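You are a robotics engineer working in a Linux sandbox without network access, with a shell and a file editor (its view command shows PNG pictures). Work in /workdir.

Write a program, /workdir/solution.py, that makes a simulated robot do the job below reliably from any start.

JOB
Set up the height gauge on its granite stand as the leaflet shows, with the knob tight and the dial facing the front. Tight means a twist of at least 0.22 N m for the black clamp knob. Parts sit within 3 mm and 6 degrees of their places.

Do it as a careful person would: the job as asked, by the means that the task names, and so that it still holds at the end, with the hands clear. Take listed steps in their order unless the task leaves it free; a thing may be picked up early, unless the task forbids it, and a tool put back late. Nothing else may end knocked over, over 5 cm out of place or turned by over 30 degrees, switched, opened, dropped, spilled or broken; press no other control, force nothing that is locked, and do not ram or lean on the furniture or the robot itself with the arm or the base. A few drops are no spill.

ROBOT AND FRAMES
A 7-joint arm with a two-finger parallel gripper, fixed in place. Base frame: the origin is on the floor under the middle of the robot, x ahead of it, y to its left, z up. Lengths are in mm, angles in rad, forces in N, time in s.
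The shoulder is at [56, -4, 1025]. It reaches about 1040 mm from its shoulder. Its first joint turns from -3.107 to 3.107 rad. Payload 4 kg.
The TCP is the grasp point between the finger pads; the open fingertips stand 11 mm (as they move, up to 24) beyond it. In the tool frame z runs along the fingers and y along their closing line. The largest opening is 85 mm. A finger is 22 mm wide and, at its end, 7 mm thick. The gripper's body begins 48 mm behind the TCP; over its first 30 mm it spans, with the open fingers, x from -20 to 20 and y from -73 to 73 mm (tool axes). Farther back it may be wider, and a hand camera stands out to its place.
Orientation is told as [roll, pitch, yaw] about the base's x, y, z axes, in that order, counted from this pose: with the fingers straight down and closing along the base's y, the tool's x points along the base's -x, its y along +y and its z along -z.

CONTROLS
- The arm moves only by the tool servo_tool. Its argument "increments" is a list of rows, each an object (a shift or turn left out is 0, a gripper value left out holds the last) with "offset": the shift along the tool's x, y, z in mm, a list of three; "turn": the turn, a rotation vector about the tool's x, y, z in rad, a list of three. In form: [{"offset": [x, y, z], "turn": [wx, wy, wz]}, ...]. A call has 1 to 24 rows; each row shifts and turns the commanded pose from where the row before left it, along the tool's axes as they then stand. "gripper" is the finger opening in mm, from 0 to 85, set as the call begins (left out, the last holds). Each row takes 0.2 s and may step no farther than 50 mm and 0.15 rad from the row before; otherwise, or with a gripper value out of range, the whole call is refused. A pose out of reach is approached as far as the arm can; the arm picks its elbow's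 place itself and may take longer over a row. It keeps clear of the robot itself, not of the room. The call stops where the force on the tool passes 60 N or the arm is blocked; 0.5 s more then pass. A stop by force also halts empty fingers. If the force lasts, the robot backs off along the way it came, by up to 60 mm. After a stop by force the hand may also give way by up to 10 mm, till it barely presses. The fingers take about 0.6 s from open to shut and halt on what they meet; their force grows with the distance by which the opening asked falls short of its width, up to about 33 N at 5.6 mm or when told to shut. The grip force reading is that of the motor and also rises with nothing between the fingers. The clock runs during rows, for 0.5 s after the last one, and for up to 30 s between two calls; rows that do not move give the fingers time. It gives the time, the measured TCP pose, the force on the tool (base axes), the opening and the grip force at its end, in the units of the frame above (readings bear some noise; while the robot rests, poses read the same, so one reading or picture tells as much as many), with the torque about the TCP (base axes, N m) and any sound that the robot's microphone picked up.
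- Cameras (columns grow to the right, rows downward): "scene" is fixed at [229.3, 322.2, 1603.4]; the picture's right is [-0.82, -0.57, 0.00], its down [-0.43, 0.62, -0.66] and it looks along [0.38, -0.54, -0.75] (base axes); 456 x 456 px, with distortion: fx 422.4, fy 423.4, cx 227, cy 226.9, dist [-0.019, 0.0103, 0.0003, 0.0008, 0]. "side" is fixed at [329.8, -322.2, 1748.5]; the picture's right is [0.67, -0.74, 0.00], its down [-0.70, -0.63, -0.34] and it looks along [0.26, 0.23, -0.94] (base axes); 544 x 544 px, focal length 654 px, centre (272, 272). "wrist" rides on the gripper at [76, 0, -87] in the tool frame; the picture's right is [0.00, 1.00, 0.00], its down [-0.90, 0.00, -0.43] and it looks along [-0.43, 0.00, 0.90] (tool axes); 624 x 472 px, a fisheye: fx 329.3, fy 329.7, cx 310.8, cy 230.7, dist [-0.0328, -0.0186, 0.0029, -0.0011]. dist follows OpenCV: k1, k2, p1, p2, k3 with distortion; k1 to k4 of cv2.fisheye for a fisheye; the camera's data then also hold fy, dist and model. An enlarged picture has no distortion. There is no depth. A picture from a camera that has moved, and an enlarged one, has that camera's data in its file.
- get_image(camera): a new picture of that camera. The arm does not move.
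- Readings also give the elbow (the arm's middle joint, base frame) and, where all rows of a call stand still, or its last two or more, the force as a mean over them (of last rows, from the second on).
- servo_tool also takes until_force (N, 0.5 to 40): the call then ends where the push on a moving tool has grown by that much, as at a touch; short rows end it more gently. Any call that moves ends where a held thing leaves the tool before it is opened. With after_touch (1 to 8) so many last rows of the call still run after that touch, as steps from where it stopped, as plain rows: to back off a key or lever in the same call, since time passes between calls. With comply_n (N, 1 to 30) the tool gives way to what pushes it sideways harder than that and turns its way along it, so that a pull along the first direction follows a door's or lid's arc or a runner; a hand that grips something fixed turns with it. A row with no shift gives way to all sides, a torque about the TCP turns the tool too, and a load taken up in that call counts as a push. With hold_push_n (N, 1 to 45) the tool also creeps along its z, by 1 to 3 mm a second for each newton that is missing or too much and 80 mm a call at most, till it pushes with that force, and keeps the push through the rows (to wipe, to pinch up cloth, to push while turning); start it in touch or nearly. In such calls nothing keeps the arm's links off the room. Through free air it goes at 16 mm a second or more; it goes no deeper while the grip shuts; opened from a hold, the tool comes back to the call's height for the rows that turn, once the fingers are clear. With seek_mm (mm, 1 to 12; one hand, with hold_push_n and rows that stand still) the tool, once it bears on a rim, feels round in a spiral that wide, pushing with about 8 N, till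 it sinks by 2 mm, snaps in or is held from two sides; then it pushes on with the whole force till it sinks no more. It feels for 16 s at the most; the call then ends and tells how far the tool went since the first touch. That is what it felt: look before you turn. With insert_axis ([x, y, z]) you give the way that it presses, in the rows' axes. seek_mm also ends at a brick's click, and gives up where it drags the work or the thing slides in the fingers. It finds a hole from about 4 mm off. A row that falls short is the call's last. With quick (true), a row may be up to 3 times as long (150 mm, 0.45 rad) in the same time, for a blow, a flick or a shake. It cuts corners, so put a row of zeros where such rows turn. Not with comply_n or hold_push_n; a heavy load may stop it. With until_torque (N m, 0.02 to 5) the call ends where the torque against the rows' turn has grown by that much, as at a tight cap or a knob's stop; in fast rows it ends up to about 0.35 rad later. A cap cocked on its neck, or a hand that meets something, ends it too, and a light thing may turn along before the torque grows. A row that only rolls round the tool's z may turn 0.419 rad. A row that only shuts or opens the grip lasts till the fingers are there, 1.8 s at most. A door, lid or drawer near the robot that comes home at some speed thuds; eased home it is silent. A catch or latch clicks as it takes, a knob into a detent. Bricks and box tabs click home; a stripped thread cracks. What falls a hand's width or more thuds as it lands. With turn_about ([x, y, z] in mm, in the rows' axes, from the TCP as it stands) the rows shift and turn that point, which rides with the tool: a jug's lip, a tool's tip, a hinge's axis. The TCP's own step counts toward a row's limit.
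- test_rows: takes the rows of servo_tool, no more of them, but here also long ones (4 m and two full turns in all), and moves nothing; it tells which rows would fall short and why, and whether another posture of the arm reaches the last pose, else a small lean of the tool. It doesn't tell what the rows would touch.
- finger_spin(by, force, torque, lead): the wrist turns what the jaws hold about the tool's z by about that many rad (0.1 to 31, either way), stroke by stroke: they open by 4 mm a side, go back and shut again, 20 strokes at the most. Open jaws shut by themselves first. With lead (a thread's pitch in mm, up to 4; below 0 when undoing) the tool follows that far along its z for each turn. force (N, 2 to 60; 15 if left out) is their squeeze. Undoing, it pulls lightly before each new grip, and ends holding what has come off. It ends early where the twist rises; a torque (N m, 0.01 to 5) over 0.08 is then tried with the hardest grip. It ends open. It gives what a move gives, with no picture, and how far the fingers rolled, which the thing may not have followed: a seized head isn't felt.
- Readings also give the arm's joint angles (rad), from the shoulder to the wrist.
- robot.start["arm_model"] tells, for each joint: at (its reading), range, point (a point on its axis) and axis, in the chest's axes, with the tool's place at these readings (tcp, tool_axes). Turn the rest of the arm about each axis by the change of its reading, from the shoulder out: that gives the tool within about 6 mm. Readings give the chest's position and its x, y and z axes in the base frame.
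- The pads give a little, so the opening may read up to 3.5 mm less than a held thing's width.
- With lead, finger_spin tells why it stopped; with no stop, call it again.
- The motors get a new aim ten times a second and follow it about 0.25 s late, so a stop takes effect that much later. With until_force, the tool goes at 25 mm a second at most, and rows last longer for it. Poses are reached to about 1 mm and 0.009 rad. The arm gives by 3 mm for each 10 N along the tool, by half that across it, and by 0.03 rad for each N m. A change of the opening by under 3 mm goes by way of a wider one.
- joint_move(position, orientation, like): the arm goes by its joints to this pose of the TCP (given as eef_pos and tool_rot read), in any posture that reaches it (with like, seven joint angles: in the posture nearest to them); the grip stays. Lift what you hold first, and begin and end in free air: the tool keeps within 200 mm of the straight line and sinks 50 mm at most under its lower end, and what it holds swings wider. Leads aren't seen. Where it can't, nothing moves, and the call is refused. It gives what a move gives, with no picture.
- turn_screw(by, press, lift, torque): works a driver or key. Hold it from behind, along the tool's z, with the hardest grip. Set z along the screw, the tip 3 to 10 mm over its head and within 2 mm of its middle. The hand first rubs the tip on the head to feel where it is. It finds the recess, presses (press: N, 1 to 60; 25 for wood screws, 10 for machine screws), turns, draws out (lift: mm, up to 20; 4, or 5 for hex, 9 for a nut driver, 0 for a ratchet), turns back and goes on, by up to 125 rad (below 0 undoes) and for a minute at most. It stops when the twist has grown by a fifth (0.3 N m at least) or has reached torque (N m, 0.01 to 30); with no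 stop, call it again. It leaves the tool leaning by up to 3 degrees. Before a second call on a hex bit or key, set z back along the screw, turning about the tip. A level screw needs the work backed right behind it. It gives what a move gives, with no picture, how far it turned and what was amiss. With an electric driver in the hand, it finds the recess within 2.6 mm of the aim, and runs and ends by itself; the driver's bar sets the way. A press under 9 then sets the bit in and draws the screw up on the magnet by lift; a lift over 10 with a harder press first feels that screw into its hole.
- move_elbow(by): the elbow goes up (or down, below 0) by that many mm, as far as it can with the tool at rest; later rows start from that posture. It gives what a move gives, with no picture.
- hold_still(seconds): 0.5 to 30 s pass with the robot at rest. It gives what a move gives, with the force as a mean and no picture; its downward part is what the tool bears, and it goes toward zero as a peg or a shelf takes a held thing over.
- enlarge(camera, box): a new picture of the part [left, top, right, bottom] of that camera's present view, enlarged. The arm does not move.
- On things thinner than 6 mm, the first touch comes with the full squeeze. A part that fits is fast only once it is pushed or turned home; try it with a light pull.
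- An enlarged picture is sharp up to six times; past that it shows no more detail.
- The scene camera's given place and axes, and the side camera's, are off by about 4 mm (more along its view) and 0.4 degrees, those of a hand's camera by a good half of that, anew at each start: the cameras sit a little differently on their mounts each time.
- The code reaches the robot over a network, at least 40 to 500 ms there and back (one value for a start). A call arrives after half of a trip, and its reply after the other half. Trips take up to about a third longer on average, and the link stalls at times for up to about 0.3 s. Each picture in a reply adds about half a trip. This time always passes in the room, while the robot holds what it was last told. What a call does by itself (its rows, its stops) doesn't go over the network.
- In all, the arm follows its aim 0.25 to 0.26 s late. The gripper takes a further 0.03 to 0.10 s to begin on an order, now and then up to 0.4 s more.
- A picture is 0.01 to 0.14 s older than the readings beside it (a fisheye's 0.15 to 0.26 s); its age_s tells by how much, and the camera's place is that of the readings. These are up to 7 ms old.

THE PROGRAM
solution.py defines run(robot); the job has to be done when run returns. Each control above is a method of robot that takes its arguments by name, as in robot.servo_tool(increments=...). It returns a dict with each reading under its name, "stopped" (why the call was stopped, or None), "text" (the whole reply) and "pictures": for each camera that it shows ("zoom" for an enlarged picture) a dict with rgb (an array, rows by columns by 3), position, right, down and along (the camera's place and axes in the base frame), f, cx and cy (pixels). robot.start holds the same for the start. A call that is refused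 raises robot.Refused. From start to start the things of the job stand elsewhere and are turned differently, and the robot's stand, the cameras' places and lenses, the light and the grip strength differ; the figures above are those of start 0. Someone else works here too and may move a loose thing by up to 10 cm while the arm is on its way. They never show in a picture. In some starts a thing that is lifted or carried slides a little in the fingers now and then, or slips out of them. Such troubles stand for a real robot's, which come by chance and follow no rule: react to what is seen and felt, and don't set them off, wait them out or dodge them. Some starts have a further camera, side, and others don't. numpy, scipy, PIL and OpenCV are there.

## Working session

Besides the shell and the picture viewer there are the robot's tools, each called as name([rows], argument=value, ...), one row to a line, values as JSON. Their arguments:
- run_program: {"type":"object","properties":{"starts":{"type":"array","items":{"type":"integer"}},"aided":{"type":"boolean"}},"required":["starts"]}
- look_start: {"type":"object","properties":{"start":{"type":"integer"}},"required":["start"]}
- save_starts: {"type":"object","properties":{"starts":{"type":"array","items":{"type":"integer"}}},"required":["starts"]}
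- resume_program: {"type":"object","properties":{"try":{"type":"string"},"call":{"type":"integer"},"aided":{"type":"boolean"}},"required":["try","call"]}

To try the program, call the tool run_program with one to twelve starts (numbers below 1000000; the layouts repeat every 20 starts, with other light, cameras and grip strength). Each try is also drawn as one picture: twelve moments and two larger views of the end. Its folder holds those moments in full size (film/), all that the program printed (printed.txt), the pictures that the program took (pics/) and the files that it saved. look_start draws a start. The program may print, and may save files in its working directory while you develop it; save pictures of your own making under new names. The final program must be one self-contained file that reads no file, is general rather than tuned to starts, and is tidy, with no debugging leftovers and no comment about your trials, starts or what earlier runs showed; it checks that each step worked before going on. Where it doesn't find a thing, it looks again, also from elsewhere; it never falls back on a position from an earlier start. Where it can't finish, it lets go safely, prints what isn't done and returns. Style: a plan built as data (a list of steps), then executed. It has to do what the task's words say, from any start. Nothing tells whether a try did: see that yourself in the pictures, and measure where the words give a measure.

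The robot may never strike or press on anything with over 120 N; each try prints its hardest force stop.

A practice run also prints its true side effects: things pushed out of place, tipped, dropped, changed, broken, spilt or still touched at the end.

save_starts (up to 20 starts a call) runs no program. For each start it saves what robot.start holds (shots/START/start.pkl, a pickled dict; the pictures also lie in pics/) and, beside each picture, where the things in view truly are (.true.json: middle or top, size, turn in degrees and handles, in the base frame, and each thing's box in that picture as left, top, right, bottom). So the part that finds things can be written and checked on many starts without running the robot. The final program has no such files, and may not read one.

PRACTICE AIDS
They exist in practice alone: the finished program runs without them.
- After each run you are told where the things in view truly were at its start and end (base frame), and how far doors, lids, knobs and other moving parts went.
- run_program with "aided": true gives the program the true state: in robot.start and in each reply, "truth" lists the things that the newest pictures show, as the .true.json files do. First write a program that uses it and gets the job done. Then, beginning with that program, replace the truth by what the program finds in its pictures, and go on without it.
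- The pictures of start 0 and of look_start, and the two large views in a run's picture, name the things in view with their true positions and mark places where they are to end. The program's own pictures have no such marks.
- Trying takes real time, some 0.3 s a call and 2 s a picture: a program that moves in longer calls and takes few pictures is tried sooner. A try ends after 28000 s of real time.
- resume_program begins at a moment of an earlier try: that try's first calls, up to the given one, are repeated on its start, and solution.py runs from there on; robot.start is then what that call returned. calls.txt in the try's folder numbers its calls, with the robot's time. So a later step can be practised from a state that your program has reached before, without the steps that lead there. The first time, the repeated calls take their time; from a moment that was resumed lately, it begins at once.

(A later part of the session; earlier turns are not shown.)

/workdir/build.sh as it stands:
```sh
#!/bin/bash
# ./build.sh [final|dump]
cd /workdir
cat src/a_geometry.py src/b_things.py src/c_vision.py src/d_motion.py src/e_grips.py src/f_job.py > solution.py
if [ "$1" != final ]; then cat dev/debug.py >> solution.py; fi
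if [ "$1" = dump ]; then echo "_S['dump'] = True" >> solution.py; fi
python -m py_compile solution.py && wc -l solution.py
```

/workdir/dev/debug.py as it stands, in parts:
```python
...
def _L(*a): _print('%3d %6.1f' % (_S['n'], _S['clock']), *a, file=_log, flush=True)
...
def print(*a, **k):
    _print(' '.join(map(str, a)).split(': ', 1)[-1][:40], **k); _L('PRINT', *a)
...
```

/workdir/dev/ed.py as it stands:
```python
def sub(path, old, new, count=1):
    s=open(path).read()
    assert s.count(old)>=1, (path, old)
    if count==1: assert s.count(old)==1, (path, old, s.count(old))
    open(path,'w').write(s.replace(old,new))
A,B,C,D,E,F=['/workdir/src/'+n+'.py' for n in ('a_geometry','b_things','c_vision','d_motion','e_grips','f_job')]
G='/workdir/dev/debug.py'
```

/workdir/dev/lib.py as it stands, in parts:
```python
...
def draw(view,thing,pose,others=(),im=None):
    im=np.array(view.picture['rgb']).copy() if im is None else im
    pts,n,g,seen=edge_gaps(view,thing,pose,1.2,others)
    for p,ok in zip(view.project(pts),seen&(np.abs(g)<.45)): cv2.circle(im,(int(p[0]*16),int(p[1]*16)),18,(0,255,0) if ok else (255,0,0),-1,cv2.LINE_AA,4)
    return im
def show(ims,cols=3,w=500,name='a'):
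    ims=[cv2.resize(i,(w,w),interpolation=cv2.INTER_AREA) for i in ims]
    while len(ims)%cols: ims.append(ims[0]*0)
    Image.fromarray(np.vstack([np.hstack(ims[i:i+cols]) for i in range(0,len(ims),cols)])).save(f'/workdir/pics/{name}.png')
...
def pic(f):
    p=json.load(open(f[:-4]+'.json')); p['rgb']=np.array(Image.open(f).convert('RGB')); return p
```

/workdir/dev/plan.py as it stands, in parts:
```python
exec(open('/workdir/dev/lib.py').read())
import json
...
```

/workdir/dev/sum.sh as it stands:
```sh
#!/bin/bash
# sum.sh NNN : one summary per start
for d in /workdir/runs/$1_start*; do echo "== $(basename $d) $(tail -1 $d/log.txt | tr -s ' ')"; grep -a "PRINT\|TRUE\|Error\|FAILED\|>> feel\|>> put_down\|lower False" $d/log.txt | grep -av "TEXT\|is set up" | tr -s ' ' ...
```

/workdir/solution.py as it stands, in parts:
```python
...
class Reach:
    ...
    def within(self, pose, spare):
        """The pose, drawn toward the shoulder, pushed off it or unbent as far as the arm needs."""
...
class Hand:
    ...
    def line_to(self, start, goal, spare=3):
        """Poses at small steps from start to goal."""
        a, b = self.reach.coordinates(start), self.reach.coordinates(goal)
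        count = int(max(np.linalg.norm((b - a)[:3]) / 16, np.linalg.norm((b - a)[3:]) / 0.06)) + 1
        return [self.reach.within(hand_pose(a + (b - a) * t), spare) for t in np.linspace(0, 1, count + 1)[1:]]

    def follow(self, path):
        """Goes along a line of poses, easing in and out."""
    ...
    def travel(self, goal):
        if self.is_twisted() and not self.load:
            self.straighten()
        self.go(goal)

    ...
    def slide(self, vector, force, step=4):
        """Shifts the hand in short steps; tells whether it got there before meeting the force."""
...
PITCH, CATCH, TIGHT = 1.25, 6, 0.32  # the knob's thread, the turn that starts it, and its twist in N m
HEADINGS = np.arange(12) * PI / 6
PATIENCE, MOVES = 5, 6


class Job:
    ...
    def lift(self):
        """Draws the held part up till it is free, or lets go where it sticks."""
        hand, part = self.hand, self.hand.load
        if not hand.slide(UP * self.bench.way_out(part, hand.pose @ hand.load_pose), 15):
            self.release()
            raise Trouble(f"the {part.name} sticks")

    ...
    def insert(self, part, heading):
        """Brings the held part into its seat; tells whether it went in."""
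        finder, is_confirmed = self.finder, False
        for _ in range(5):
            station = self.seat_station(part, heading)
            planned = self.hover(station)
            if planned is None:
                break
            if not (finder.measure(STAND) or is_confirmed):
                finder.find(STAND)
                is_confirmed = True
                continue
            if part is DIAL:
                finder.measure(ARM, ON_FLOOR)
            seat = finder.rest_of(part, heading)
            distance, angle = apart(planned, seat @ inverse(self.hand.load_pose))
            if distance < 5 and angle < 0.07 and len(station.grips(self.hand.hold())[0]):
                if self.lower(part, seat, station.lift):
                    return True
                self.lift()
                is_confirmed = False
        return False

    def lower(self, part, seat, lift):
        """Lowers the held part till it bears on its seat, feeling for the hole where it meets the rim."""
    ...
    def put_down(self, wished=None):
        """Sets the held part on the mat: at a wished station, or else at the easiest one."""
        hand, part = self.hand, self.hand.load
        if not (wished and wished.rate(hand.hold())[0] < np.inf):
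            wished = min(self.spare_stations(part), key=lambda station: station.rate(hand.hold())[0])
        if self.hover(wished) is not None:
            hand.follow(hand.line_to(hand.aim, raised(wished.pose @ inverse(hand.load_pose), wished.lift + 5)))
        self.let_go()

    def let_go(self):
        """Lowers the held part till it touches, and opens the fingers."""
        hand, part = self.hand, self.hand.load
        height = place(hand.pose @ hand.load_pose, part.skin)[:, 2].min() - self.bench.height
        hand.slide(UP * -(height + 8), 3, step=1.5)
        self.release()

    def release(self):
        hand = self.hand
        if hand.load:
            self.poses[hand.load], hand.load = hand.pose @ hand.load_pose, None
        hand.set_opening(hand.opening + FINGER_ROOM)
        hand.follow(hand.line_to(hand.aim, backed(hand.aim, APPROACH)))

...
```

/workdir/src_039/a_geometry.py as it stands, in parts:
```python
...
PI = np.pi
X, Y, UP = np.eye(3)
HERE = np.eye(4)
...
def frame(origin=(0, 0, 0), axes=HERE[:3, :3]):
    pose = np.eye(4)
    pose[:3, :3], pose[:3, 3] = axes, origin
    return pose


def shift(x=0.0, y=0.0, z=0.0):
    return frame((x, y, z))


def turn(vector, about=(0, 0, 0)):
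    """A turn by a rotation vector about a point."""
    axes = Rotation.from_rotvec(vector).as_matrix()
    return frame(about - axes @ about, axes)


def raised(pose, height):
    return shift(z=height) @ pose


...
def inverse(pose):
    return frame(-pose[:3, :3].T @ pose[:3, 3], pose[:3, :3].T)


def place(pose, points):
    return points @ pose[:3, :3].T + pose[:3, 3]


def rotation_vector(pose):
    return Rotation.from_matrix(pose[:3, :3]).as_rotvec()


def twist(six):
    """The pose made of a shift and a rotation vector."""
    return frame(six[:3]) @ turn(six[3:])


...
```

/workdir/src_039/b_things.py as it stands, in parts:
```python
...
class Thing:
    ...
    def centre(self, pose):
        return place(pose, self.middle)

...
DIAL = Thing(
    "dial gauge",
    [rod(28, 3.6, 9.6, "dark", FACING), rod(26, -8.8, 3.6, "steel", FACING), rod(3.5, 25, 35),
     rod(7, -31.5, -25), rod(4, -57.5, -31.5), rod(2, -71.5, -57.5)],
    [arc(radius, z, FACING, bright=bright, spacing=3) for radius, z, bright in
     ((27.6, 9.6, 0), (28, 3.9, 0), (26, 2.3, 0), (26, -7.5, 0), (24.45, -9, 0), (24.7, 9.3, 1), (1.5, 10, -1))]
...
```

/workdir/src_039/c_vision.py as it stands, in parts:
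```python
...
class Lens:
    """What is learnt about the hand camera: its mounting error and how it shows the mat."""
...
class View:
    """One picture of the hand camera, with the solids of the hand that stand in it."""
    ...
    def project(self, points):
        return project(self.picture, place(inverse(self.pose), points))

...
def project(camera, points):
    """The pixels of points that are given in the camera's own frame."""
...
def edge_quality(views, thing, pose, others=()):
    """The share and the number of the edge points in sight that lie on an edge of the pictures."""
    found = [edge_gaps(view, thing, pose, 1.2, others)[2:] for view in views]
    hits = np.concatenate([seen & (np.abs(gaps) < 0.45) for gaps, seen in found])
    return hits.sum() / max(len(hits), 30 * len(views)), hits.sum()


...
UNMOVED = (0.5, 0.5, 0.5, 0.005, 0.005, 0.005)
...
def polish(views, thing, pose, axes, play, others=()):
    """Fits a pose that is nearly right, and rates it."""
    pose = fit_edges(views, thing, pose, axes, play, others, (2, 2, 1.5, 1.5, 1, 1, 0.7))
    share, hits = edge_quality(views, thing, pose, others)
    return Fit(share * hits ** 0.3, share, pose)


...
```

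```bash
cd /workdir; cat > dev/t28.py <<'E'
exec(open('/workdir/dev/lib.py').read())
lens=Lens(); lens.mount=frame(np.array([1.44,-2.18,-0.1]))@turn(np.radians([-0.23,-0.16,0.42]))
ims=[]
for n,c,yaw in ((371,[789.78,-78.89,1000.42],91.4),(381,[788.87,-80.06,1002.79],91.4),(419,[790.1,-79.91,999.13],91.4)):
    v=View(pic(f'/workdir/runs/042_start273/pics/{n}_zoom.png'),lens,[])
    R=turn(UP*np.radians(yaw)); p0=frame(np.array(c)-DIAL.centre(R))@R
    print(n, edge_quality([v],DIAL,p0))
    res=[]
    for roll in np.arange(-4,5,1.):
        row=[]
        for pitch in np.arange(-4,5,2.):
            p=p0@turn(Y*np.radians(roll))@turn(X*np.radians(pitch))
            f=polish([v],DIAL,p,p,(3,3,3,0.001,0.001,0.02)); row.append(f.merit); res.append((f.merit,roll,pitch,f.pose))
        print(roll,np.array(row))
    m,r,pi,p=max(res,key=lambda r:r[0]); print('best',m,r,pi,'tip',place(p,UP*-71.5)-place(p0,UP*-71.5))
    for q in (p0,p):
        im=draw(v,DIAL,q); x,y=v.project(place(q,UP*20)).astype(int); ims.append(np.ascontiguousarray(im[max(y-130,0):y+90,x-110:x+110]))
show(ims,cols=2,w=500,name='a')
E
python dev/t28.py
```

```text
371 (np.float64(0.7625418060200669), np.int64(228))
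-4.0 [3.01 2.72 3.77 2.97 2.66]
-3.0 [2.65 2.94 3.6  2.88 2.77]
-2.0 [3.03 2.94 3.49 2.84 2.91]
-1.0 [3.04 3.14 3.71 3.11 3.08]
0.0 [3.07 3.16 3.87 3.31 3.04]
1.0 [3.24 3.12 3.75 3.1  3.13]
2.0 [3.42 3.26 3.84 3.12 3.21]
3.0 [3.38 3.16 3.67 3.29 2.89]
4.0 [3.13 3.09 4.   2.99 2.9 ]
best 3.998448521462867 4.0 0.0 tip [ 0.1  -4.99  0.18]
381 (np.float64(0.7391304347826086), np.int64(221))
-4.0 [2.6  2.89 3.65 3.01 2.78]
-3.0 [2.63 2.94 3.65 2.94 2.79]
-2.0 [2.85 3.08 3.51 2.75 2.88]
-1.0 [2.97 3.09 3.59 3.14 3.  ]
0.0 [2.98 3.16 3.82 3.13 2.85]
1.0 [3.11 3.03 3.8  2.99 2.79]
2.0 [3.25 3.26 3.75 3.28 2.99]
3.0 [3.31 3.15 3.94 3.16 2.97]
4.0 [3.   3.08 3.82 2.94 2.93]
best 3.940708577014689 3.0 0.0 tip [-0.01 -3.82  0.1 ]
419 (np.float64(0.7235494880546075), np.int64(212))
-4.0 [2.48 2.72 2.79 2.9  2.59]
-3.0 [2.27 2.85 2.97 3.14 2.6 ]
-2.0 [2.38 2.95 3.26 3.16 2.57]
-1.0 [2.51 3.06 3.4  3.44 2.97]
0.0 [2.53 3.3  3.54 3.53 3.01]
1.0 [2.37 3.04 3.1  3.39 3.03]
2.0 [2.94 3.34 3.32 3.27 3.05]
3.0 [2.98 3.23 3.1  3.05 2.74]
4.0 [2.62 2.98 3.02 3.13 2.81]
best 3.542603534456714 0.0 0.0 tip [ 0.09 -0.01  0.25]
```

View /workdir/pics/a.png

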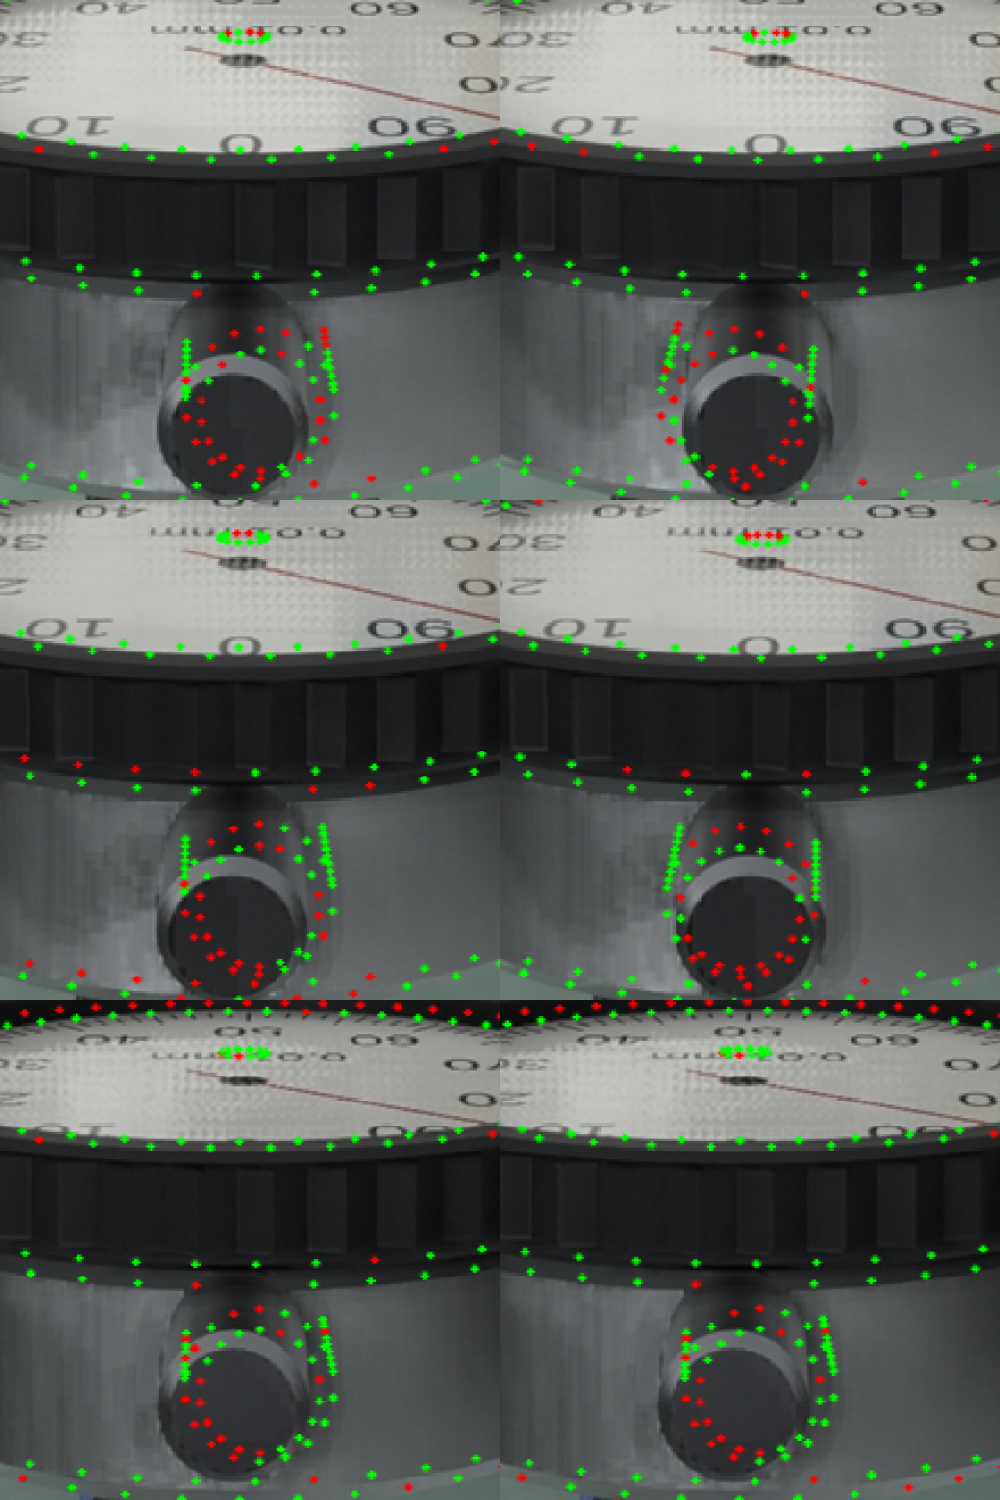

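```bash
cd /workdir; cat > dev/t28.py <<'E'
exec(open('/workdir/dev/lib.py').read())
lens=Lens(); lens.mount=frame(np.array([1.44,-2.18,-0.1]))@turn(np.radians([-0.23,-0.16,0.42]))
ims=[]; rng=np.random.default_rng(0)
for n,c,yaw in ((371,[789.78,-78.89,1000.42],91.4),(396,[789.13,-79.53,1000.51],91.4),(419,[790.1,-79.91,999.13],91.4)):
    v=View(pic(f'/workdir/runs/042_start273/pics/{n}_zoom.png'),lens,[])
    R=turn(UP*np.radians(yaw)); p0=frame(np.array(c)-DIAL.centre(R))@R
    f=polish([v],DIAL,p0,p0,UNMOVED); print(n, f.merit, f.share)
    res=[]
    for k in range(150):
        t=rng.uniform(-1,1,6)*[0.3,2.5,3,0.12,0.07,0.01]
        p=p0@twist(t); f=polish([v],DIAL,p,p,(0.5,5,5,0.1,0.05,0.02)); res.append(f)
    res.sort(key=lambda f:-f.merit)
    for f in res[:4]:
        d=inverse(p0)@f.pose; print('  %.2f %.2f'%(f.merit,f.share),d[:3,3],np.degrees(rotation_vector(d)),'tip',place(f.pose,UP*-71.5)-place(p0,UP*-71.5))
    p=res[0].pose
    im=draw(v,DIAL,p); x,y=v.project(place(p,UP*10)).astype(int); ims.append(np.ascontiguousarray(im[max(y-220,0):y+180,max(x-200,0):x+200]))
show(ims,cols=3,w=600,name='a')
E
time python dev/t28.py
```

```text
371 3.887264684092444 0.7625418060200669
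  4.00 0.78 [-0.02  0.07  0.01] [0.2  2.24 0.08] tip [-0.25 -2.82  0.06]
  3.95 0.77 [-0.04  0.03  0.08] [0.24 2.31 0.02] tip [-0.26 -2.93  0.14]
  3.93 0.77 [ 0.    0.08 -0.03] [0.18 2.19 0.05] tip [-0.24 -2.73  0.02]
  3.93 0.77 [-0.01  0.02 -0.12] [ 0.07  0.08 -0.01] tip [-0.1  -0.11 -0.11]
396 3.449936862741 0.6956521739130435
  4.16 0.81 [-0.02 -0.51 -0.07] [ 1.66 -0.09 -0.03] tip [-1.56  0.05 -0.04]
  4.16 0.81 [-0.   -0.5  -0.07] [ 1.71 -0.16 -0.05] tip [-1.63  0.16 -0.04]
  4.11 0.80 [-0.   -0.51  0.01] [ 1.62 -0.05  0.12] tip [-1.52  0.01  0.04]
  4.11 0.80 [-0.03 -0.52  0.01] [1.64 0.03 0.09] tip [-1.52 -0.11  0.04]
419 3.7868828029544304 0.7508532423208191
  3.99 0.78 [0.01 0.15 0.1 ] [ 0.9   0.03 -0.23] tip [-1.27 -0.06  0.11]
  3.97 0.78 [-0.05  0.14  0.15] [ 0.93  0.01 -0.19] tip [-1.3  -0.09  0.16]
  3.93 0.77 [-0.06  0.16  0.06] [ 0.94  0.05 -0.21] tip [-1.32 -0.15  0.07]
  3.93 0.77 [-0.02  0.15  0.12] [ 0.93 -0.04 -0.22] tip [-1.31 -0.    0.13]
real	0m13.402s
user	0m13.416s
sys	0m0.055s
```

View /workdir/pics/a.png

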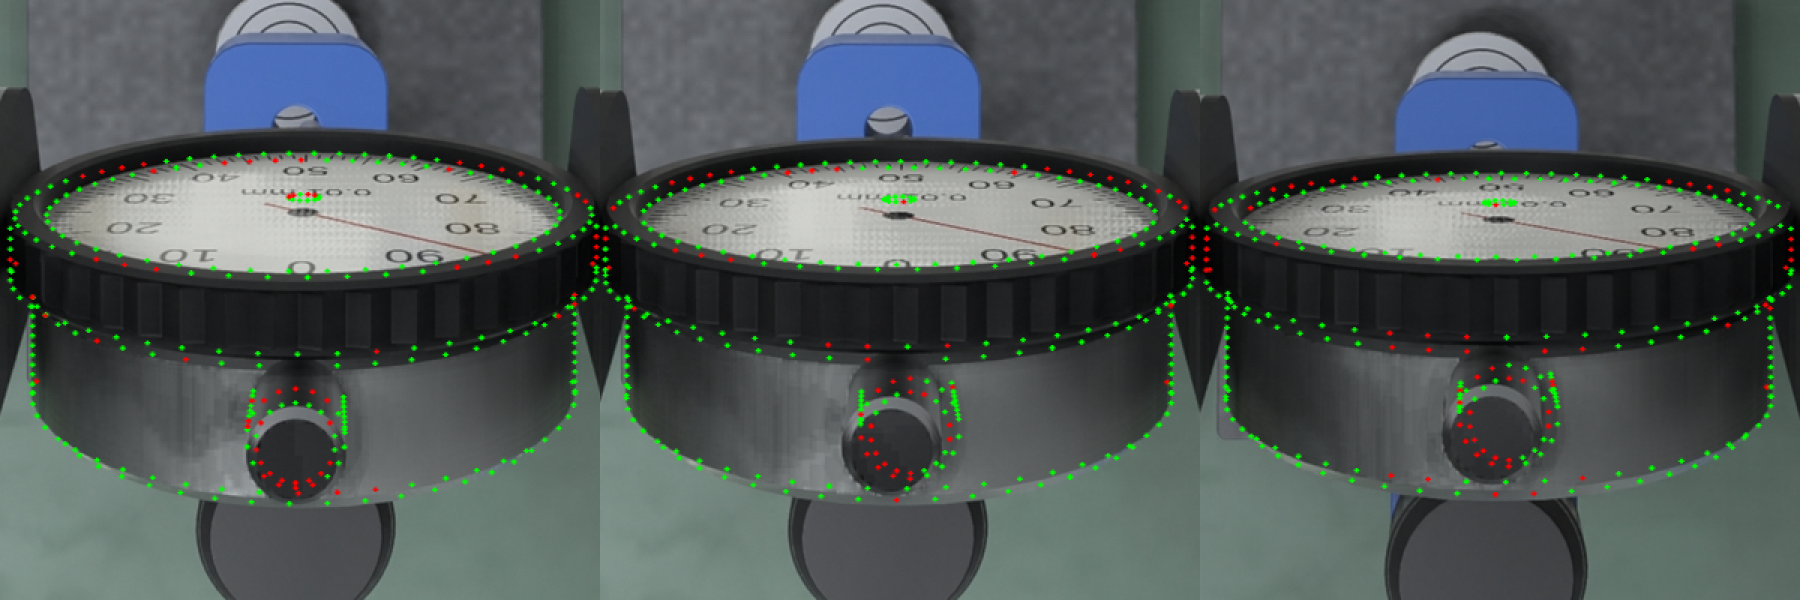

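```bash
cd /workdir; python - <<'E'
exec(open('dev/ed.py').read())
sub(F,'''HEADINGS = np.arange(12) * PI / 6
''','''HEADINGS = np.arange(12) * PI / 6
AROUND = [shift(3.5 * np.cos(angle), 3.5 * np.sin(angle)) for angle in HEADINGS[[0, 6, 2, 8, 4, 10]]]
''')
sub(F,'''        """Brings the held part into its seat; tells whether it went in."""
        finder, is_confirmed = self.finder, False
        for _ in range(5):
''','''        """Brings the held part into its seat; tells whether it went in.  The dial gauge's case hides
        its tip from the camera, so a tip that keeps missing is tried all around."""
        finder, is_confirmed = self.finder, False
        offsets = [HERE] * 2 + AROUND * (part is DIAL) + [HERE] * 3
        for _ in range(len(offsets)):
''')
sub(F,'''if self.lower(part, seat, station.lift):''','''if self.lower(part, seat @ offsets.pop(0), station.lift):''')
sub(F,'''            hand.follow(hand.line_to(hand.aim, raised(wished.pose @ inverse(hand.load_pose), wished.lift + 5)))
        self.let_go()
''','''            hand.follow(hand.line_to(hand.aim, raised(wished.pose @ inverse(hand.load_pose), wished.lift + 5)))
        else:  # no way to rest suits the grip, so the part goes there as it hangs
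            across = (part.centre(wished.pose) - part.centre(hand.pose @ hand.load_pose)) * [1, 1, 0]
            hand.travel(hand.reach.within(frame(across) @ hand.pose, 10))
        self.let_go()
''')
E
grep -n "^def shift" -A3 src/a_geometry.py
cat >> dev/debug.py <<'E'
_lw = Job.lower
def _blower(self, part, seat, lift):
    h = self.hand; keep = h.load_pose
    if part is DIAL and _S.get('bias'):
        key = round(h.load_width), _S.get('npick', 0)
        if 'dir' not in _S: _S['dir'] = (_S['clock'] * 1000) % (2 * PI)
        if _S.get('npick', 0) == _S.setdefault('biaspick', _S.get('npick', 0)):
            _L('PRINT bias', _S['bias'], int(np.degrees(_S['dir'])), 'w', h.load_width)
            h.load_pose = keep @ turn(np.array([np.cos(_S['dir']), np.sin(_S['dir']), 0]) * _S['bias'] / 71.5)
    ok = False
    try: ok = _lw(self, part, seat, lift)
    finally:
        if not ok: h.load_pose = keep
    return ok
Job.lower = _blower
_pk = Job.pick
def _bpick(self, *a): _S['npick'] = _S.get('npick', 0) + 1; return _pk(self, *a)
Job.pick = _bpick
E
./build.sh; printf "_S['cap']=400\n_S['bias']=4.2\n" >> solution.py
```

```text
40:def shift(x=0.0, y=0.0, z=0.0):
41-    return frame((x, y, z))
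42-
43-
2158 solution.py
```

run_program(starts=[280,281,284,286])

```text
start 280: the program ran to its end; ended at 806 s after 278 calls; force stops 0; side effects: none; picture: runs/043_start280/film.png
truly, at the start (base frame, mm): granite gauge stand middle [653.0, -102.0, 831.0], turned 103.0 degrees; round anvil middle [480.0, -69.0, 752.0], turned 65.0 degrees; brass height sleeve middle [470.0, -178.0, 794.0], turned -98.0 degrees; blue gauge arm middle [601.0, -366.0, 752.0], turned -96.0 degrees; dial gauge middle [717.0, -245.0, 801.0], turned 177.0 degrees; black clamp knob middle [533.0, -234.0, 751.0], turned -99.0 degrees
truly, at the end (base frame, mm): granite gauge stand middle [653.0, -102.0, 831.0], turned 103.0 degrees; round anvil middle [682.0, -95.0, 780.0], turned 49.0 degrees; brass height sleeve middle [618.0, -110.0, 832.0], turned -93.0 degrees; blue gauge arm middle [648.0, -103.0, 898.0], turned 103.0 degrees; dial gauge middle [681.0, -96.0, 923.0], turned 103.0 degrees; black clamp knob middle [618.0, -110.0, 921.0], turned -92.0 degrees; anvil holder middle [520.0, 90.0, 747.0], turned -90.0 degrees
The height gauge is set up.

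start 281: the program ran to its end; ended at 748 s after 328 calls; force stops 0; side effects: none; picture: runs/043_start281/film.png
truly, at the start (base frame, mm): granite gauge stand middle [550.0, -4.0, 831.0], turned -96.0 degrees; round anvil middle [513.0, 234.0, 752.0], turned 22.0 degrees; brass height sleeve middle [617.0, 163.0, 794.0], turned -152.0 degrees; blue gauge arm middle [388.0, -7.0, 752.0], turned -107.0 degrees; dial gauge middle [582.0, -182.0, 801.0], turned -106.0 degrees; black clamp knob middle [426.0, -210.0, 751.0], turned -104.0 degrees; anvil holder middle [420.0, 190.0, 747.0], turned -90.0 degrees; gauge holder middle [582.0, -182.0, 764.0], turned -106.0 degrees; leaflet middle [779.0, -58.0, 873.0], turned -88.0 degrees
truly, at the end (base frame, mm): granite gauge stand middle [550.0, -4.0, 831.0], turned -96.0 degrees; round anvil middle [521.0, 0.0, 780.0], turned 119.0 degrees; brass height sleeve middle [585.0, -8.0, 832.0], turned -171.0 degrees; blue gauge arm middle [554.0, -4.0, 898.0], turned -97.0 degrees; dial gauge middle [520.0, 0.0, 923.0], turned -97.0 degrees; black clamp knob middle [585.0, -8.0, 921.0], turned -103.0 degrees; anvil holder middle [420.0, 190.0, 747.0], turned -90.0 degrees; gauge holder middle [583.0, -183.0, 764.0], turned -106.0 degrees; leaflet middle [779.0, -58.0, 873.0], turned -88.0 degrees
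the round anvil is not where it was
The height gauge is set up.

start 284: the program ran to its end; ended at 699 s after 305 calls; force stops 0; side effects: none; picture: runs/043_start284/film.png
truly, at the start (base frame, mm): granite gauge stand middle [658.0, -129.0, 831.0], turned -83.0 degrees; round anvil middle [697.0, 155.0, 752.0], turned 70.0 degrees; brass height sleeve middle [471.0, -65.0, 794.0], turned -39.0 degrees; blue gauge arm middle [538.0, -63.0, 752.0], turned -6.0 degrees; dial gauge middle [705.0, -314.0, 801.0], turned -101.0 degrees; black clamp knob middle [554.0, -268.0, 751.0], turned 6.0 degrees; anvil holder middle [570.0, 40.0, 747.0], turned -90.0 degrees; blue hose plug middle [525.0, 295.0, 748.0], turned -176.0 degrees; green hose plug middle [575.0, 295.0, 748.0], turned -176.0 degrees; red hose plug middle [625.0, 295.0, 748.0], turned -176.0 degrees; yellow hose plug middle [675.0, 295.0, 748.0], turned -176.0 degrees
truly, at the end (base frame, mm): granite gauge stand middle [658.0, -129.0, 831.0], turned -83.0 degrees; round anvil middle [628.0, -132.0, 780.0], turned 44.0 degrees; brass height sleeve middle [692.0, -124.0, 832.0], turned -45.0 degrees; blue gauge arm middle [662.0, -128.0, 898.0], turned -83.0 degrees; dial gauge middle [628.0, -132.0, 923.0], turned -83.0 degrees; black clamp knob middle [692.0, -124.0, 921.0], turned -20.0 degrees; anvil holder middle [570.0, 40.0, 747.0], turned -90.0 degrees
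the round anvil is not where it was
The height gauge is set up.

start 286: the program ran to its end; ended at 742 s after 277 calls; force stops 0; side effects: none; picture: runs/043_start286/film.png
truly, at the start (base frame, mm): granite gauge stand middle [703.0, -44.0, 831.0], turned -112.0 degrees; round anvil middle [766.0, 99.0, 752.0], turned 178.0 degrees; brass height sleeve middle [551.0, -100.0, 794.0], turned -48.0 degrees; blue gauge arm middle [536.0, 25.0, 752.0], turned -96.0 degrees; dial gauge middle [711.0, -236.0, 801.0], turned -107.0 degrees; black clamp knob middle [609.0, -230.0, 751.0], turned 48.0 degrees; blue hose plug middle [525.0, 395.0, 748.0], turned -176.0 degrees; anvil holder middle [570.0, 140.0, 747.0], turned -90.0 degrees; green hose plug middle [575.0, 395.0, 748.0], turned -176.0 degrees; red hose plug middle [625.0, 395.0, 748.0], turned -176.0 degrees; yellow hose plug middle [675.0, 395.0, 748.0], turned -176.0 degrees
truly, at the end (base frame, mm): granite gauge stand middle [703.0, -44.0, 831.0], turned -112.0 degrees; round anvil middle [676.0, -32.0, 780.0], turned -167.0 degrees; brass height sleeve middle [735.0, -57.0, 832.0], turned -37.0 degrees; blue gauge arm middle [707.0, -45.0, 898.0], turned -113.0 degrees; dial gauge middle [676.0, -32.0, 923.0], turned -113.0 degrees; black clamp knob middle [735.0, -57.0, 921.0], turned 155.0 degrees; anvil holder middle [570.0, 140.0, 747.0], turned -90.0 degrees
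The height gauge is set up.
```

```bash
cd /workdir; dev/sum.sh 043; for s in 280 281 284 286; do grep -a "<< lower\|is_seated" runs/043_start$s/log.txt | tail -4 | tr -s ' '; echo; done; ./build.sh final
```

```text
== 043_start280 278 806.2 cpu 50.398760415
 66 153.6 >> feel 4 10
217 664.8 PRINT bias 4.2 74 w 19
267 762.1 >> feel 4 10
== 043_start281 328 747.7 cpu 63.207250542
 44 92.2 FIT FAILED round anvil 0.00 n 0 [513.51 234.02 752.91] yaw 54.5 tilt 0.0
 44 92.2 PRINT put the anvil into the socket: the round anvil is not where it was
 48 99.3 FIT FAILED round anvil 0.00 n 0 [513.51 234.02 752.91] yaw 54.5 tilt 0.0
238 636.1 PRINT bias 4.2 165 w 19
244 645.2 << lower False cpu 0.0
250 649.2 PRINT bias 4.2 165 w 19
256 658.4 << lower False cpu 0.0
262 662.6 PRINT bias 4.2 165 w 19
268 671.6 << lower False cpu 0.0
274 675.6 PRINT bias 4.2 165 w 19
280 684.7 << lower False cpu 0.0
286 688.7 PRINT bias 4.2 165 w 19
292 697.8 << lower False cpu 0.0
298 701.9 PRINT bias 4.2 165 w 19
312 720.6 >> feel 4 10
== 043_start284 305 699.2 cpu 63.449811979
 43 85.1 FIT FAILED round anvil 0.00 n 0 [697.29 154.69 751.97] yaw -87.6 tilt 0.0
 43 85.1 PRINT put the anvil into the socket: the round anvil is not where it was
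 47 91.8 FIT FAILED round anvil 0.00 n 0 [697.29 154.69 751.97] yaw -87.6 tilt 0.0
237 621.3 PRINT bias 4.2 347 w 56
243 629.4 << lower False cpu 0.0
249 633.1 PRINT bias 4.2 347 w 56
256 642.1 << lower False cpu 0.0
262 645.8 PRINT bias 4.2 347 w 56
268 654.0 << lower False cpu 0.0
274 657.8 PRINT bias 4.2 347 w 56
280 666.0 << lower False cpu 0.0
286 669.7 PRINT bias 4.2 347 w 56
293 681.1 >> feel 4 10
== 043_start286 277 742.0 cpu 48.312949092
212 638.8 PRINT bias 4.2 63 w 19
217 649.2 << lower False cpu 0.0
223 653.8 PRINT bias 4.2 63 w 19
228 664.5 << lower False cpu 0.0
234 669.2 PRINT bias 4.2 63 w 19
244 685.5 << lower False cpu 0.0
250 690.3 PRINT bias 4.2 63 w 19
260 708.3 >> feel 4 10
241 710.8 << is_seated False [ 2.76 -0.18 -0.92] [ 0.09 -0.18 0.53] cpu 0.0
268 781.3 << lower True cpu 0.0
277 800.9 >> is_seated dial gauge 0
277 800.9 << is_seated True [-0.18 0.68 -0.58] [ 0.04 -0.33 0.52] cpu 0.0

292 697.8 << lower False cpu 0.0
313 726.5 << lower True cpu 0.0
327 744.9 >> is_seated dial gauge 0
327 744.9 << is_seated True [ 0.13 -0.25 0.56] [ 0.26 -0.14 -0.14] cpu 0.0

280 666.0 << lower False cpu 0.0
294 683.9 << lower True cpu 0.0
304 695.1 >> is_seated dial gauge 0
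304 695.1 << is_seated True [-0.59 -0.13 0.99] [-0.38 0.11 -0.37] cpu 0.0

244 685.5 << lower False cpu 0.0
261 715.9 << lower True cpu 0.0
276 736.7 >> is_seated dial gauge 0
276 736.7 << is_seated True [0.29 0.11 0.29] [-0.23 -0.08 0.05] cpu 0.0

1985 solution.py
```

```bash
cd /workdir; python - <<'E'
exec(open('dev/ed.py').read())
sub(F,'''        """Sets the held part on the mat: at a wished station, or else at the easiest one."""
''','''        """Sets the held part on the mat: at a wished station, or else at the easiest one.  Where none suits
        the grip, the part goes back down to where it was taken, or else to the open mat as it hangs."""
''')
sub(F,'''        else:  # no way to rest suits the grip, so the part goes there as it hangs
            across = (part.centre(wished.pose) - part.centre(hand.pose @ hand.load_pose)) * [1, 1, 0]
            hand.travel(hand.reach.within(frame(across) @ hand.pose, 10))
        self.let_go()

    def let_go(self):
        """Lowers the held part till it touches, and opens the fingers."""
        hand, part = self.hand, self.hand.load
        height = place(hand.pose @ hand.load_pose, part.skin)[:, 2].min() - self.bench.height
        hand.slide(UP * -(height + 8), 3, step=1.5)
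        self.release()
''','''        else:
            centre = self.touch_down()
            if np.linalg.norm(centre - self.bench.last_seen[part]) < 10:
                return self.release()
            self.lift()
            hand.travel(hand.reach.within(frame((part.centre(wished.pose) - centre) * [1, 1, 0]) @ hand.pose, 10))
        self.let_go()

    def touch_down(self):
        """Lowers the held part till it touches; tells where its middle is then."""
        hand, part = self.hand, self.hand.load
        height = place(hand.pose @ hand.load_pose, part.skin)[:, 2].min() - self.bench.height
        hand.slide(UP * -(height + 8), 3, step=1.5)
        return part.centre(hand.pose @ hand.load_pose)

    def let_go(self):
        self.touch_down()
        self.release()
''')
E
./build.sh; printf "_S['cap']=520\n_S['bias']=9.5\n" >> solution.py
```

```text
2166 solution.py
```

run_program(starts=[304])

```text
start 304: the program ran to its end; ended at 1358 s after 521 calls; force stops 0; side effects: none; picture: runs/044_start304/film.png
truly, at the start (base frame, mm): granite gauge stand middle [658.0, -129.0, 831.0], turned -83.0 degrees; round anvil middle [697.0, 154.0, 752.0], turned 70.0 degrees; brass height sleeve middle [471.0, -65.0, 794.0], turned -39.0 degrees; blue gauge arm middle [538.0, -63.0, 752.0], turned -6.0 degrees; dial gauge middle [705.0, -314.0, 801.0], turned -101.0 degrees; black clamp knob middle [554.0, -268.0, 751.0], turned 6.0 degrees; anvil holder middle [570.0, 40.0, 747.0], turned -90.0 degrees; blue hose plug middle [525.0, 294.0, 748.0], turned -176.0 degrees; green hose plug middle [575.0, 294.0, 748.0], turned -176.0 degrees; red hose plug middle [625.0, 294.0, 748.0], turned -176.0 degrees
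truly, at the end (base frame, mm): granite gauge stand middle [696.0, -87.0, 831.0], turned -78.0 degrees; round anvil middle [666.0, -93.0, 780.0], turned 79.0 degrees; brass height sleeve middle [730.0, -80.0, 832.0], turned -33.0 degrees; blue gauge arm middle [700.0, -86.0, 898.0], turned -79.0 degrees; dial gauge middle [636.0, -166.0, 781.0], turned -52.0 degrees; black clamp knob middle [730.0, -80.0, 921.0], turned 12.0 degrees; anvil holder middle [570.0, 40.0, 747.0], turned -90.0 degrees; gauge holder middle [705.0, -314.0, 764.0], turned -101.0 degrees; leaflet middle [895.0, -190.0, 873.0], turned -94.0 degrees
the stand is not where it was
the round anvil slipped out of the finge
the round anvil slipped out of the finge
no grip brings the dial gauge to its pla
no grip brings the dial gauge to its pla
        ^^^^^^^^^^^^^^^^^^^^^^^^^^^^^
SystemError: call cap
```

```bash
cd /workdir; ./build.sh final; dev/sum.sh 044; grep -a -A32 ">> put_down" runs/044_start304/log.txt | tr -s ' ' | cut -c1-170 | head -60
```

```text
1993 solution.py
== 044_start304 521 1358.0 cpu 348.30797273
 30 67.2 FIT FAILED granite stand 0.06 n 15 [ 657.45 -129.47 833.48] yaw -82.6 tilt 0.2
 30 67.2 PRINT measure the stand: the stand is not where it was
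 71 136.1 PRINT put the anvil into the socket: the round anvil slipped out of the fingers
 96 189.4 PRINT put the anvil into the socket: the round anvil slipped out of the fingers
310 790.6 PRINT bias 9.5 323 w 56
316 799.4 << lower False cpu 0.0
322 803.5 PRINT bias 9.5 323 w 56
327 811.5 << lower False cpu 0.0
333 815.5 PRINT bias 9.5 323 w 56
343 827.6 << lower False cpu 0.0
349 831.7 PRINT bias 9.5 323 w 56
359 844.0 << lower False cpu 0.0
365 848.1 PRINT bias 9.5 323 w 56
370 856.3 << lower False cpu 0.0
376 860.4 PRINT bias 9.5 323 w 56
382 869.2 << lower False cpu 0.0
388 873.4 PRINT bias 9.5 323 w 56
396 883.9 << lower False cpu 0.0
402 888.0 PRINT bias 9.5 323 w 56
408 896.8 << lower False cpu 0.0
414 900.9 PRINT bias 9.5 323 w 56
419 908.9 << lower False cpu 0.0
430 917.6 PRINT bias 9.5 323 w 56
437 927.3 << lower False cpu 0.0
438 928.3 >> put_down
449 954.4 FIT FAILED dial gauge 0.00 n 0 [ 536.25 -193.24 793.19] yaw -78.4 tilt 7.6
474 1068.1 PRINT put the dial gauge into the arm, facing the front: no grip brings the dial gauge to its place
487 1156.3 FIT FAILED dial gauge 0.10 n 28 [666.38 -93.61 923.05] yaw -77.9 tilt 0.1
518 1328.1 PRINT put the dial gauge into the arm, facing the front: no grip brings the dial gauge to its place
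521 1358.0 !! examine Error , guess, 340, not_from=ways))
 if _S['n'] > _S.get('cap', 750): raise SystemError('call cap')
SystemError: call cap
 if _S['n'] > _S.get('cap', 750): raise SystemError('call cap')
SystemError: call cap
438 928.3 >> put_down
438 928.3 >> hover
439 930.3 . servo_ ('increments', 24) ('until_force', 3) p [656.3, -95.6, 993.3] F [0.0, 0.0, 0.0] T [0.05, 0.03, -0.03] w 55.5 j [-0.3, -0.1, -0.1, 1.1] STOP
439 930.3 >> lift
440 931.4 . servo_ ('increments', 2) ('until_force', 15) p [656.2, -95.7, 1001.0] F [-0.1, -0.5, -0.8] T [0.0, -0.02, -0.02] w 55.5 j [-0.3, -0.1, -0.1, 1.1] 
441 933.3 . servo_ ('increments', 6) p [656.1, -96.1, 1036.7] F [-0.4, 0.2, -0.6] T [0.02, 0.0, 0.01] w 55.5 j [-0.3, -0.1, -0.1, 1.2] 
442 937.1 . servo_ ('increments', 16) p [526.6, -195.6, 1036.0] F [-0.5, -0.3, -1.0] T [0.02, 0.0, -0.01] w 55.5 j [-0.6, -0.1, -0.2, 1.1] 
443 939.0 . servo_ ('increments', 6) p [527.1, -196.5, 1001.2] F [0.7, 0.6, -1.0] T [0.02, -0.01, -0.01] w 55.5 j [-0.6, -0.1, -0.2, 1.0] 
443 939.0 >> let_go
444 947.2 . servo_ ('increments', 24) ('until_force', 3) p [529.3, -196.2, 823.3] F [0.0, 1.0, 0.3] T [0.03, 0.1, -0.01] w 55.5 j [-0.6, -0.1, -0.2, 0.5] STOP
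444 947.2 >> release
445 948.7 . servo_ ('increments', 3) ('gripper', 73.5) p [529.3, -196.2, 823.4] F [-0.7, 0.1, -0.4] T [-0.02, 0.02, 0.0] w 73.8 j [-0.6, -0.1, -0.2, 0.5] 
446 950.3 . servo_ ('increments', 5) p [515.9, -200.5, 877.8] F [-0.9, -0.3, -0.2] T [0.0, -0.03, 0.0] w 73.8 j [-0.6, -0.1, -0.2, 0.7] 
446 950.3 >> find dial gauge
447 953.2 . servo_ ('increments', 11) p [559.2, -202.3, 925.7] F [-0.1, 0.2, 0.7] T [-0.02, 0.05, 0.02] w 73.4 j [-0.3, 0.2, -0.1, 1.4] 
449 954.4 FIT FAILED dial gauge 0.00 n 0 [ 536.25 -193.24 793.19] yaw -78.4 tilt 7.6
449 954.4 >> examine dial gauge
450 957.0 . servo_ ('increments', 7) p [607.2, -221.4, 1017.7] F [-0.3, -0.6, 0.1] T [-0.03, -0.02, -0.01] w 73.4 j [-0.3, 0.2, -0.1, 1.8] 
453 962.8 . servo_ ('increments', 19) p [409.3, -184.8, 996.4] F [-0.3, 0.1, 0.6] T [0.01, -0.03, -0.01] w 74.1 j [-0.2, 0.4, -0.2, 0.3] 
455 964.0 recognise dial gauge 2 share 0.19 merit 0.39 [ 515.43 -168.22 828.98] yaw -89.2 tilt 35.2 cpu 16.0
455 964.0 >> search dial gauge
456 982.9 . servo_ ('increments', 10) p [408.3, -183.7, 1069.8] F [1.1, 0.6, -0.2] T [0.01, 0.01, 0.02] w 73.7 j [-0.2, 0.3, -0.1, 1.4] 
456 982.9 >> has_dropped_in dial gauge
457 987.1 . servo_ ('increments', 18) p [506.8, -180.6, 1090.3] F [-0.4, -0.8, 0.4] T [-0.01, -0.01, 0.01] w 73.7 j [-0.2, 0.2, -0.0, 0.9] 
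460 988.2 recognise gauge holder 1 share 1.00 merit 4.38 [ 705.78 -314.65 761.68] yaw 79.3 tilt 0.1 cpu 0.4
460 988.2 >> examine dial gauge
461 1014.4 . servo_ ('increments', 20) p [534.3, -174.9, 958.5] F [-0.1, 0.5, 0.5] T [-0.02, -0.02, 0.03] w 73.7 j [-0.1, 0.3, -0.3, 0.5] 
464 1020.7 . servo_ ('increments', 21) p [545.0, -135.0, 958.7] F [0.6, 0.2, -0.4] T [-0.03, 0.0, -0.01] w 73.7 j [-0.3, -0.0, 0.0, 0.5] 
465 1025.6 . servo_ ('increments', 21) p [557.4, -95.4, 959.1] F [-0.7, 0.1, -0.3] T [0.03, 0.0, -0.01] w 73.7 j [-0.5, -0.4, 0.4, 0.5] 
467 1026.7 recognise dial gauge 2 share 0.49 merit 2.77 [ 638.16 -166.3 779.52] yaw -35.5 tilt 124.1 cpu 28.1
467 1026.7 >> examine dial gauge
468 1057.4 . servo_ ('increments', 8) p [521.6, -94.3, 989.3] F [-0.6, 0.8, 0.6] T [-0.01, 0.03, 0.01] w 73.8 j [-0.4, -0.2, 0.4, 0.3] 
471 1062.9 . servo_ ('increments', 17) p [510.8, -131.1, 988.8] F [0.8, 0.8, -0.6] T [0.01, 0.01, -0.05] w 73.6 j [-0.3, -0.1, 0.0, 0.3] 
```

```bash
cd /workdir; cp solution.py dev/final_045.py; rm -rf src_045; cp -r src src_045; diff dev/final_039.py solution.py; python -m pyflakes solution.py 2>&1 | head; awk 'length>120' solution.py | wc -l; grep -n "open(\|pickle\|truth\|DEBUG" solution.py
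```

```text
1232c1232
<         and not from some directions."""
---
>         and not from some directions.  It stands farther off where there is no room at the wished distance."""
1247a1248,1249
>         if distance < 350:
>             return self.viewpoint(thing, pose, 1.4 * distance, roll, lean, not_from)
1650a1653
> AROUND = [shift(3.5 * np.cos(angle), 3.5 * np.sin(angle)) for angle in HEADINGS[[0, 6, 2, 8, 4, 10]]]
1773c1776,1777
<         """Brings the held part into its seat; tells whether it went in."""
---
>         """Brings the held part into its seat; tells whether it went in.  The dial gauge's case hides
>         its tip from the camera, so a tip that keeps missing is tried all around."""
1775c1779,1780
<         for _ in range(5):
---
>         offsets = [HERE] * 2 + AROUND * (part is DIAL) + [HERE] * 3
>         for _ in range(len(offsets)):
1789c1794
<                 if self.lower(part, seat, station.lift):
---
>                 if self.lower(part, seat @ offsets.pop(0), station.lift):
1817c1822,1823
<         """Sets the held part on the mat: at a wished station, or else at the easiest one."""
---
>         """Sets the held part on the mat: at a wished station, or else at the easiest one.  Where none suits
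>         the grip, the part goes back down to where it was taken, or else to the open mat as it hangs."""
1822a1829,1834
>         else:
>             centre = self.touch_down()
>             if np.linalg.norm(centre - self.bench.last_seen[part]) < 10:
>                 return self.release()
>             self.lift()
>             hand.travel(hand.reach.within(frame((part.centre(wished.pose) - centre) * [1, 1, 0]) @ hand.pose, 10))
1825,1826c1837,1838
<     def let_go(self):
<         """Lowers the held part till it touches, and opens the fingers."""
---
>     def touch_down(self):
>         """Lowers the held part till it touches; tells where its middle is then."""
1829a1842,1845
>         return part.centre(hand.pose @ hand.load_pose)
> 
>     def let_go(self):
>         self.touch_down()
python3.13: No module named pyflakes
0
```

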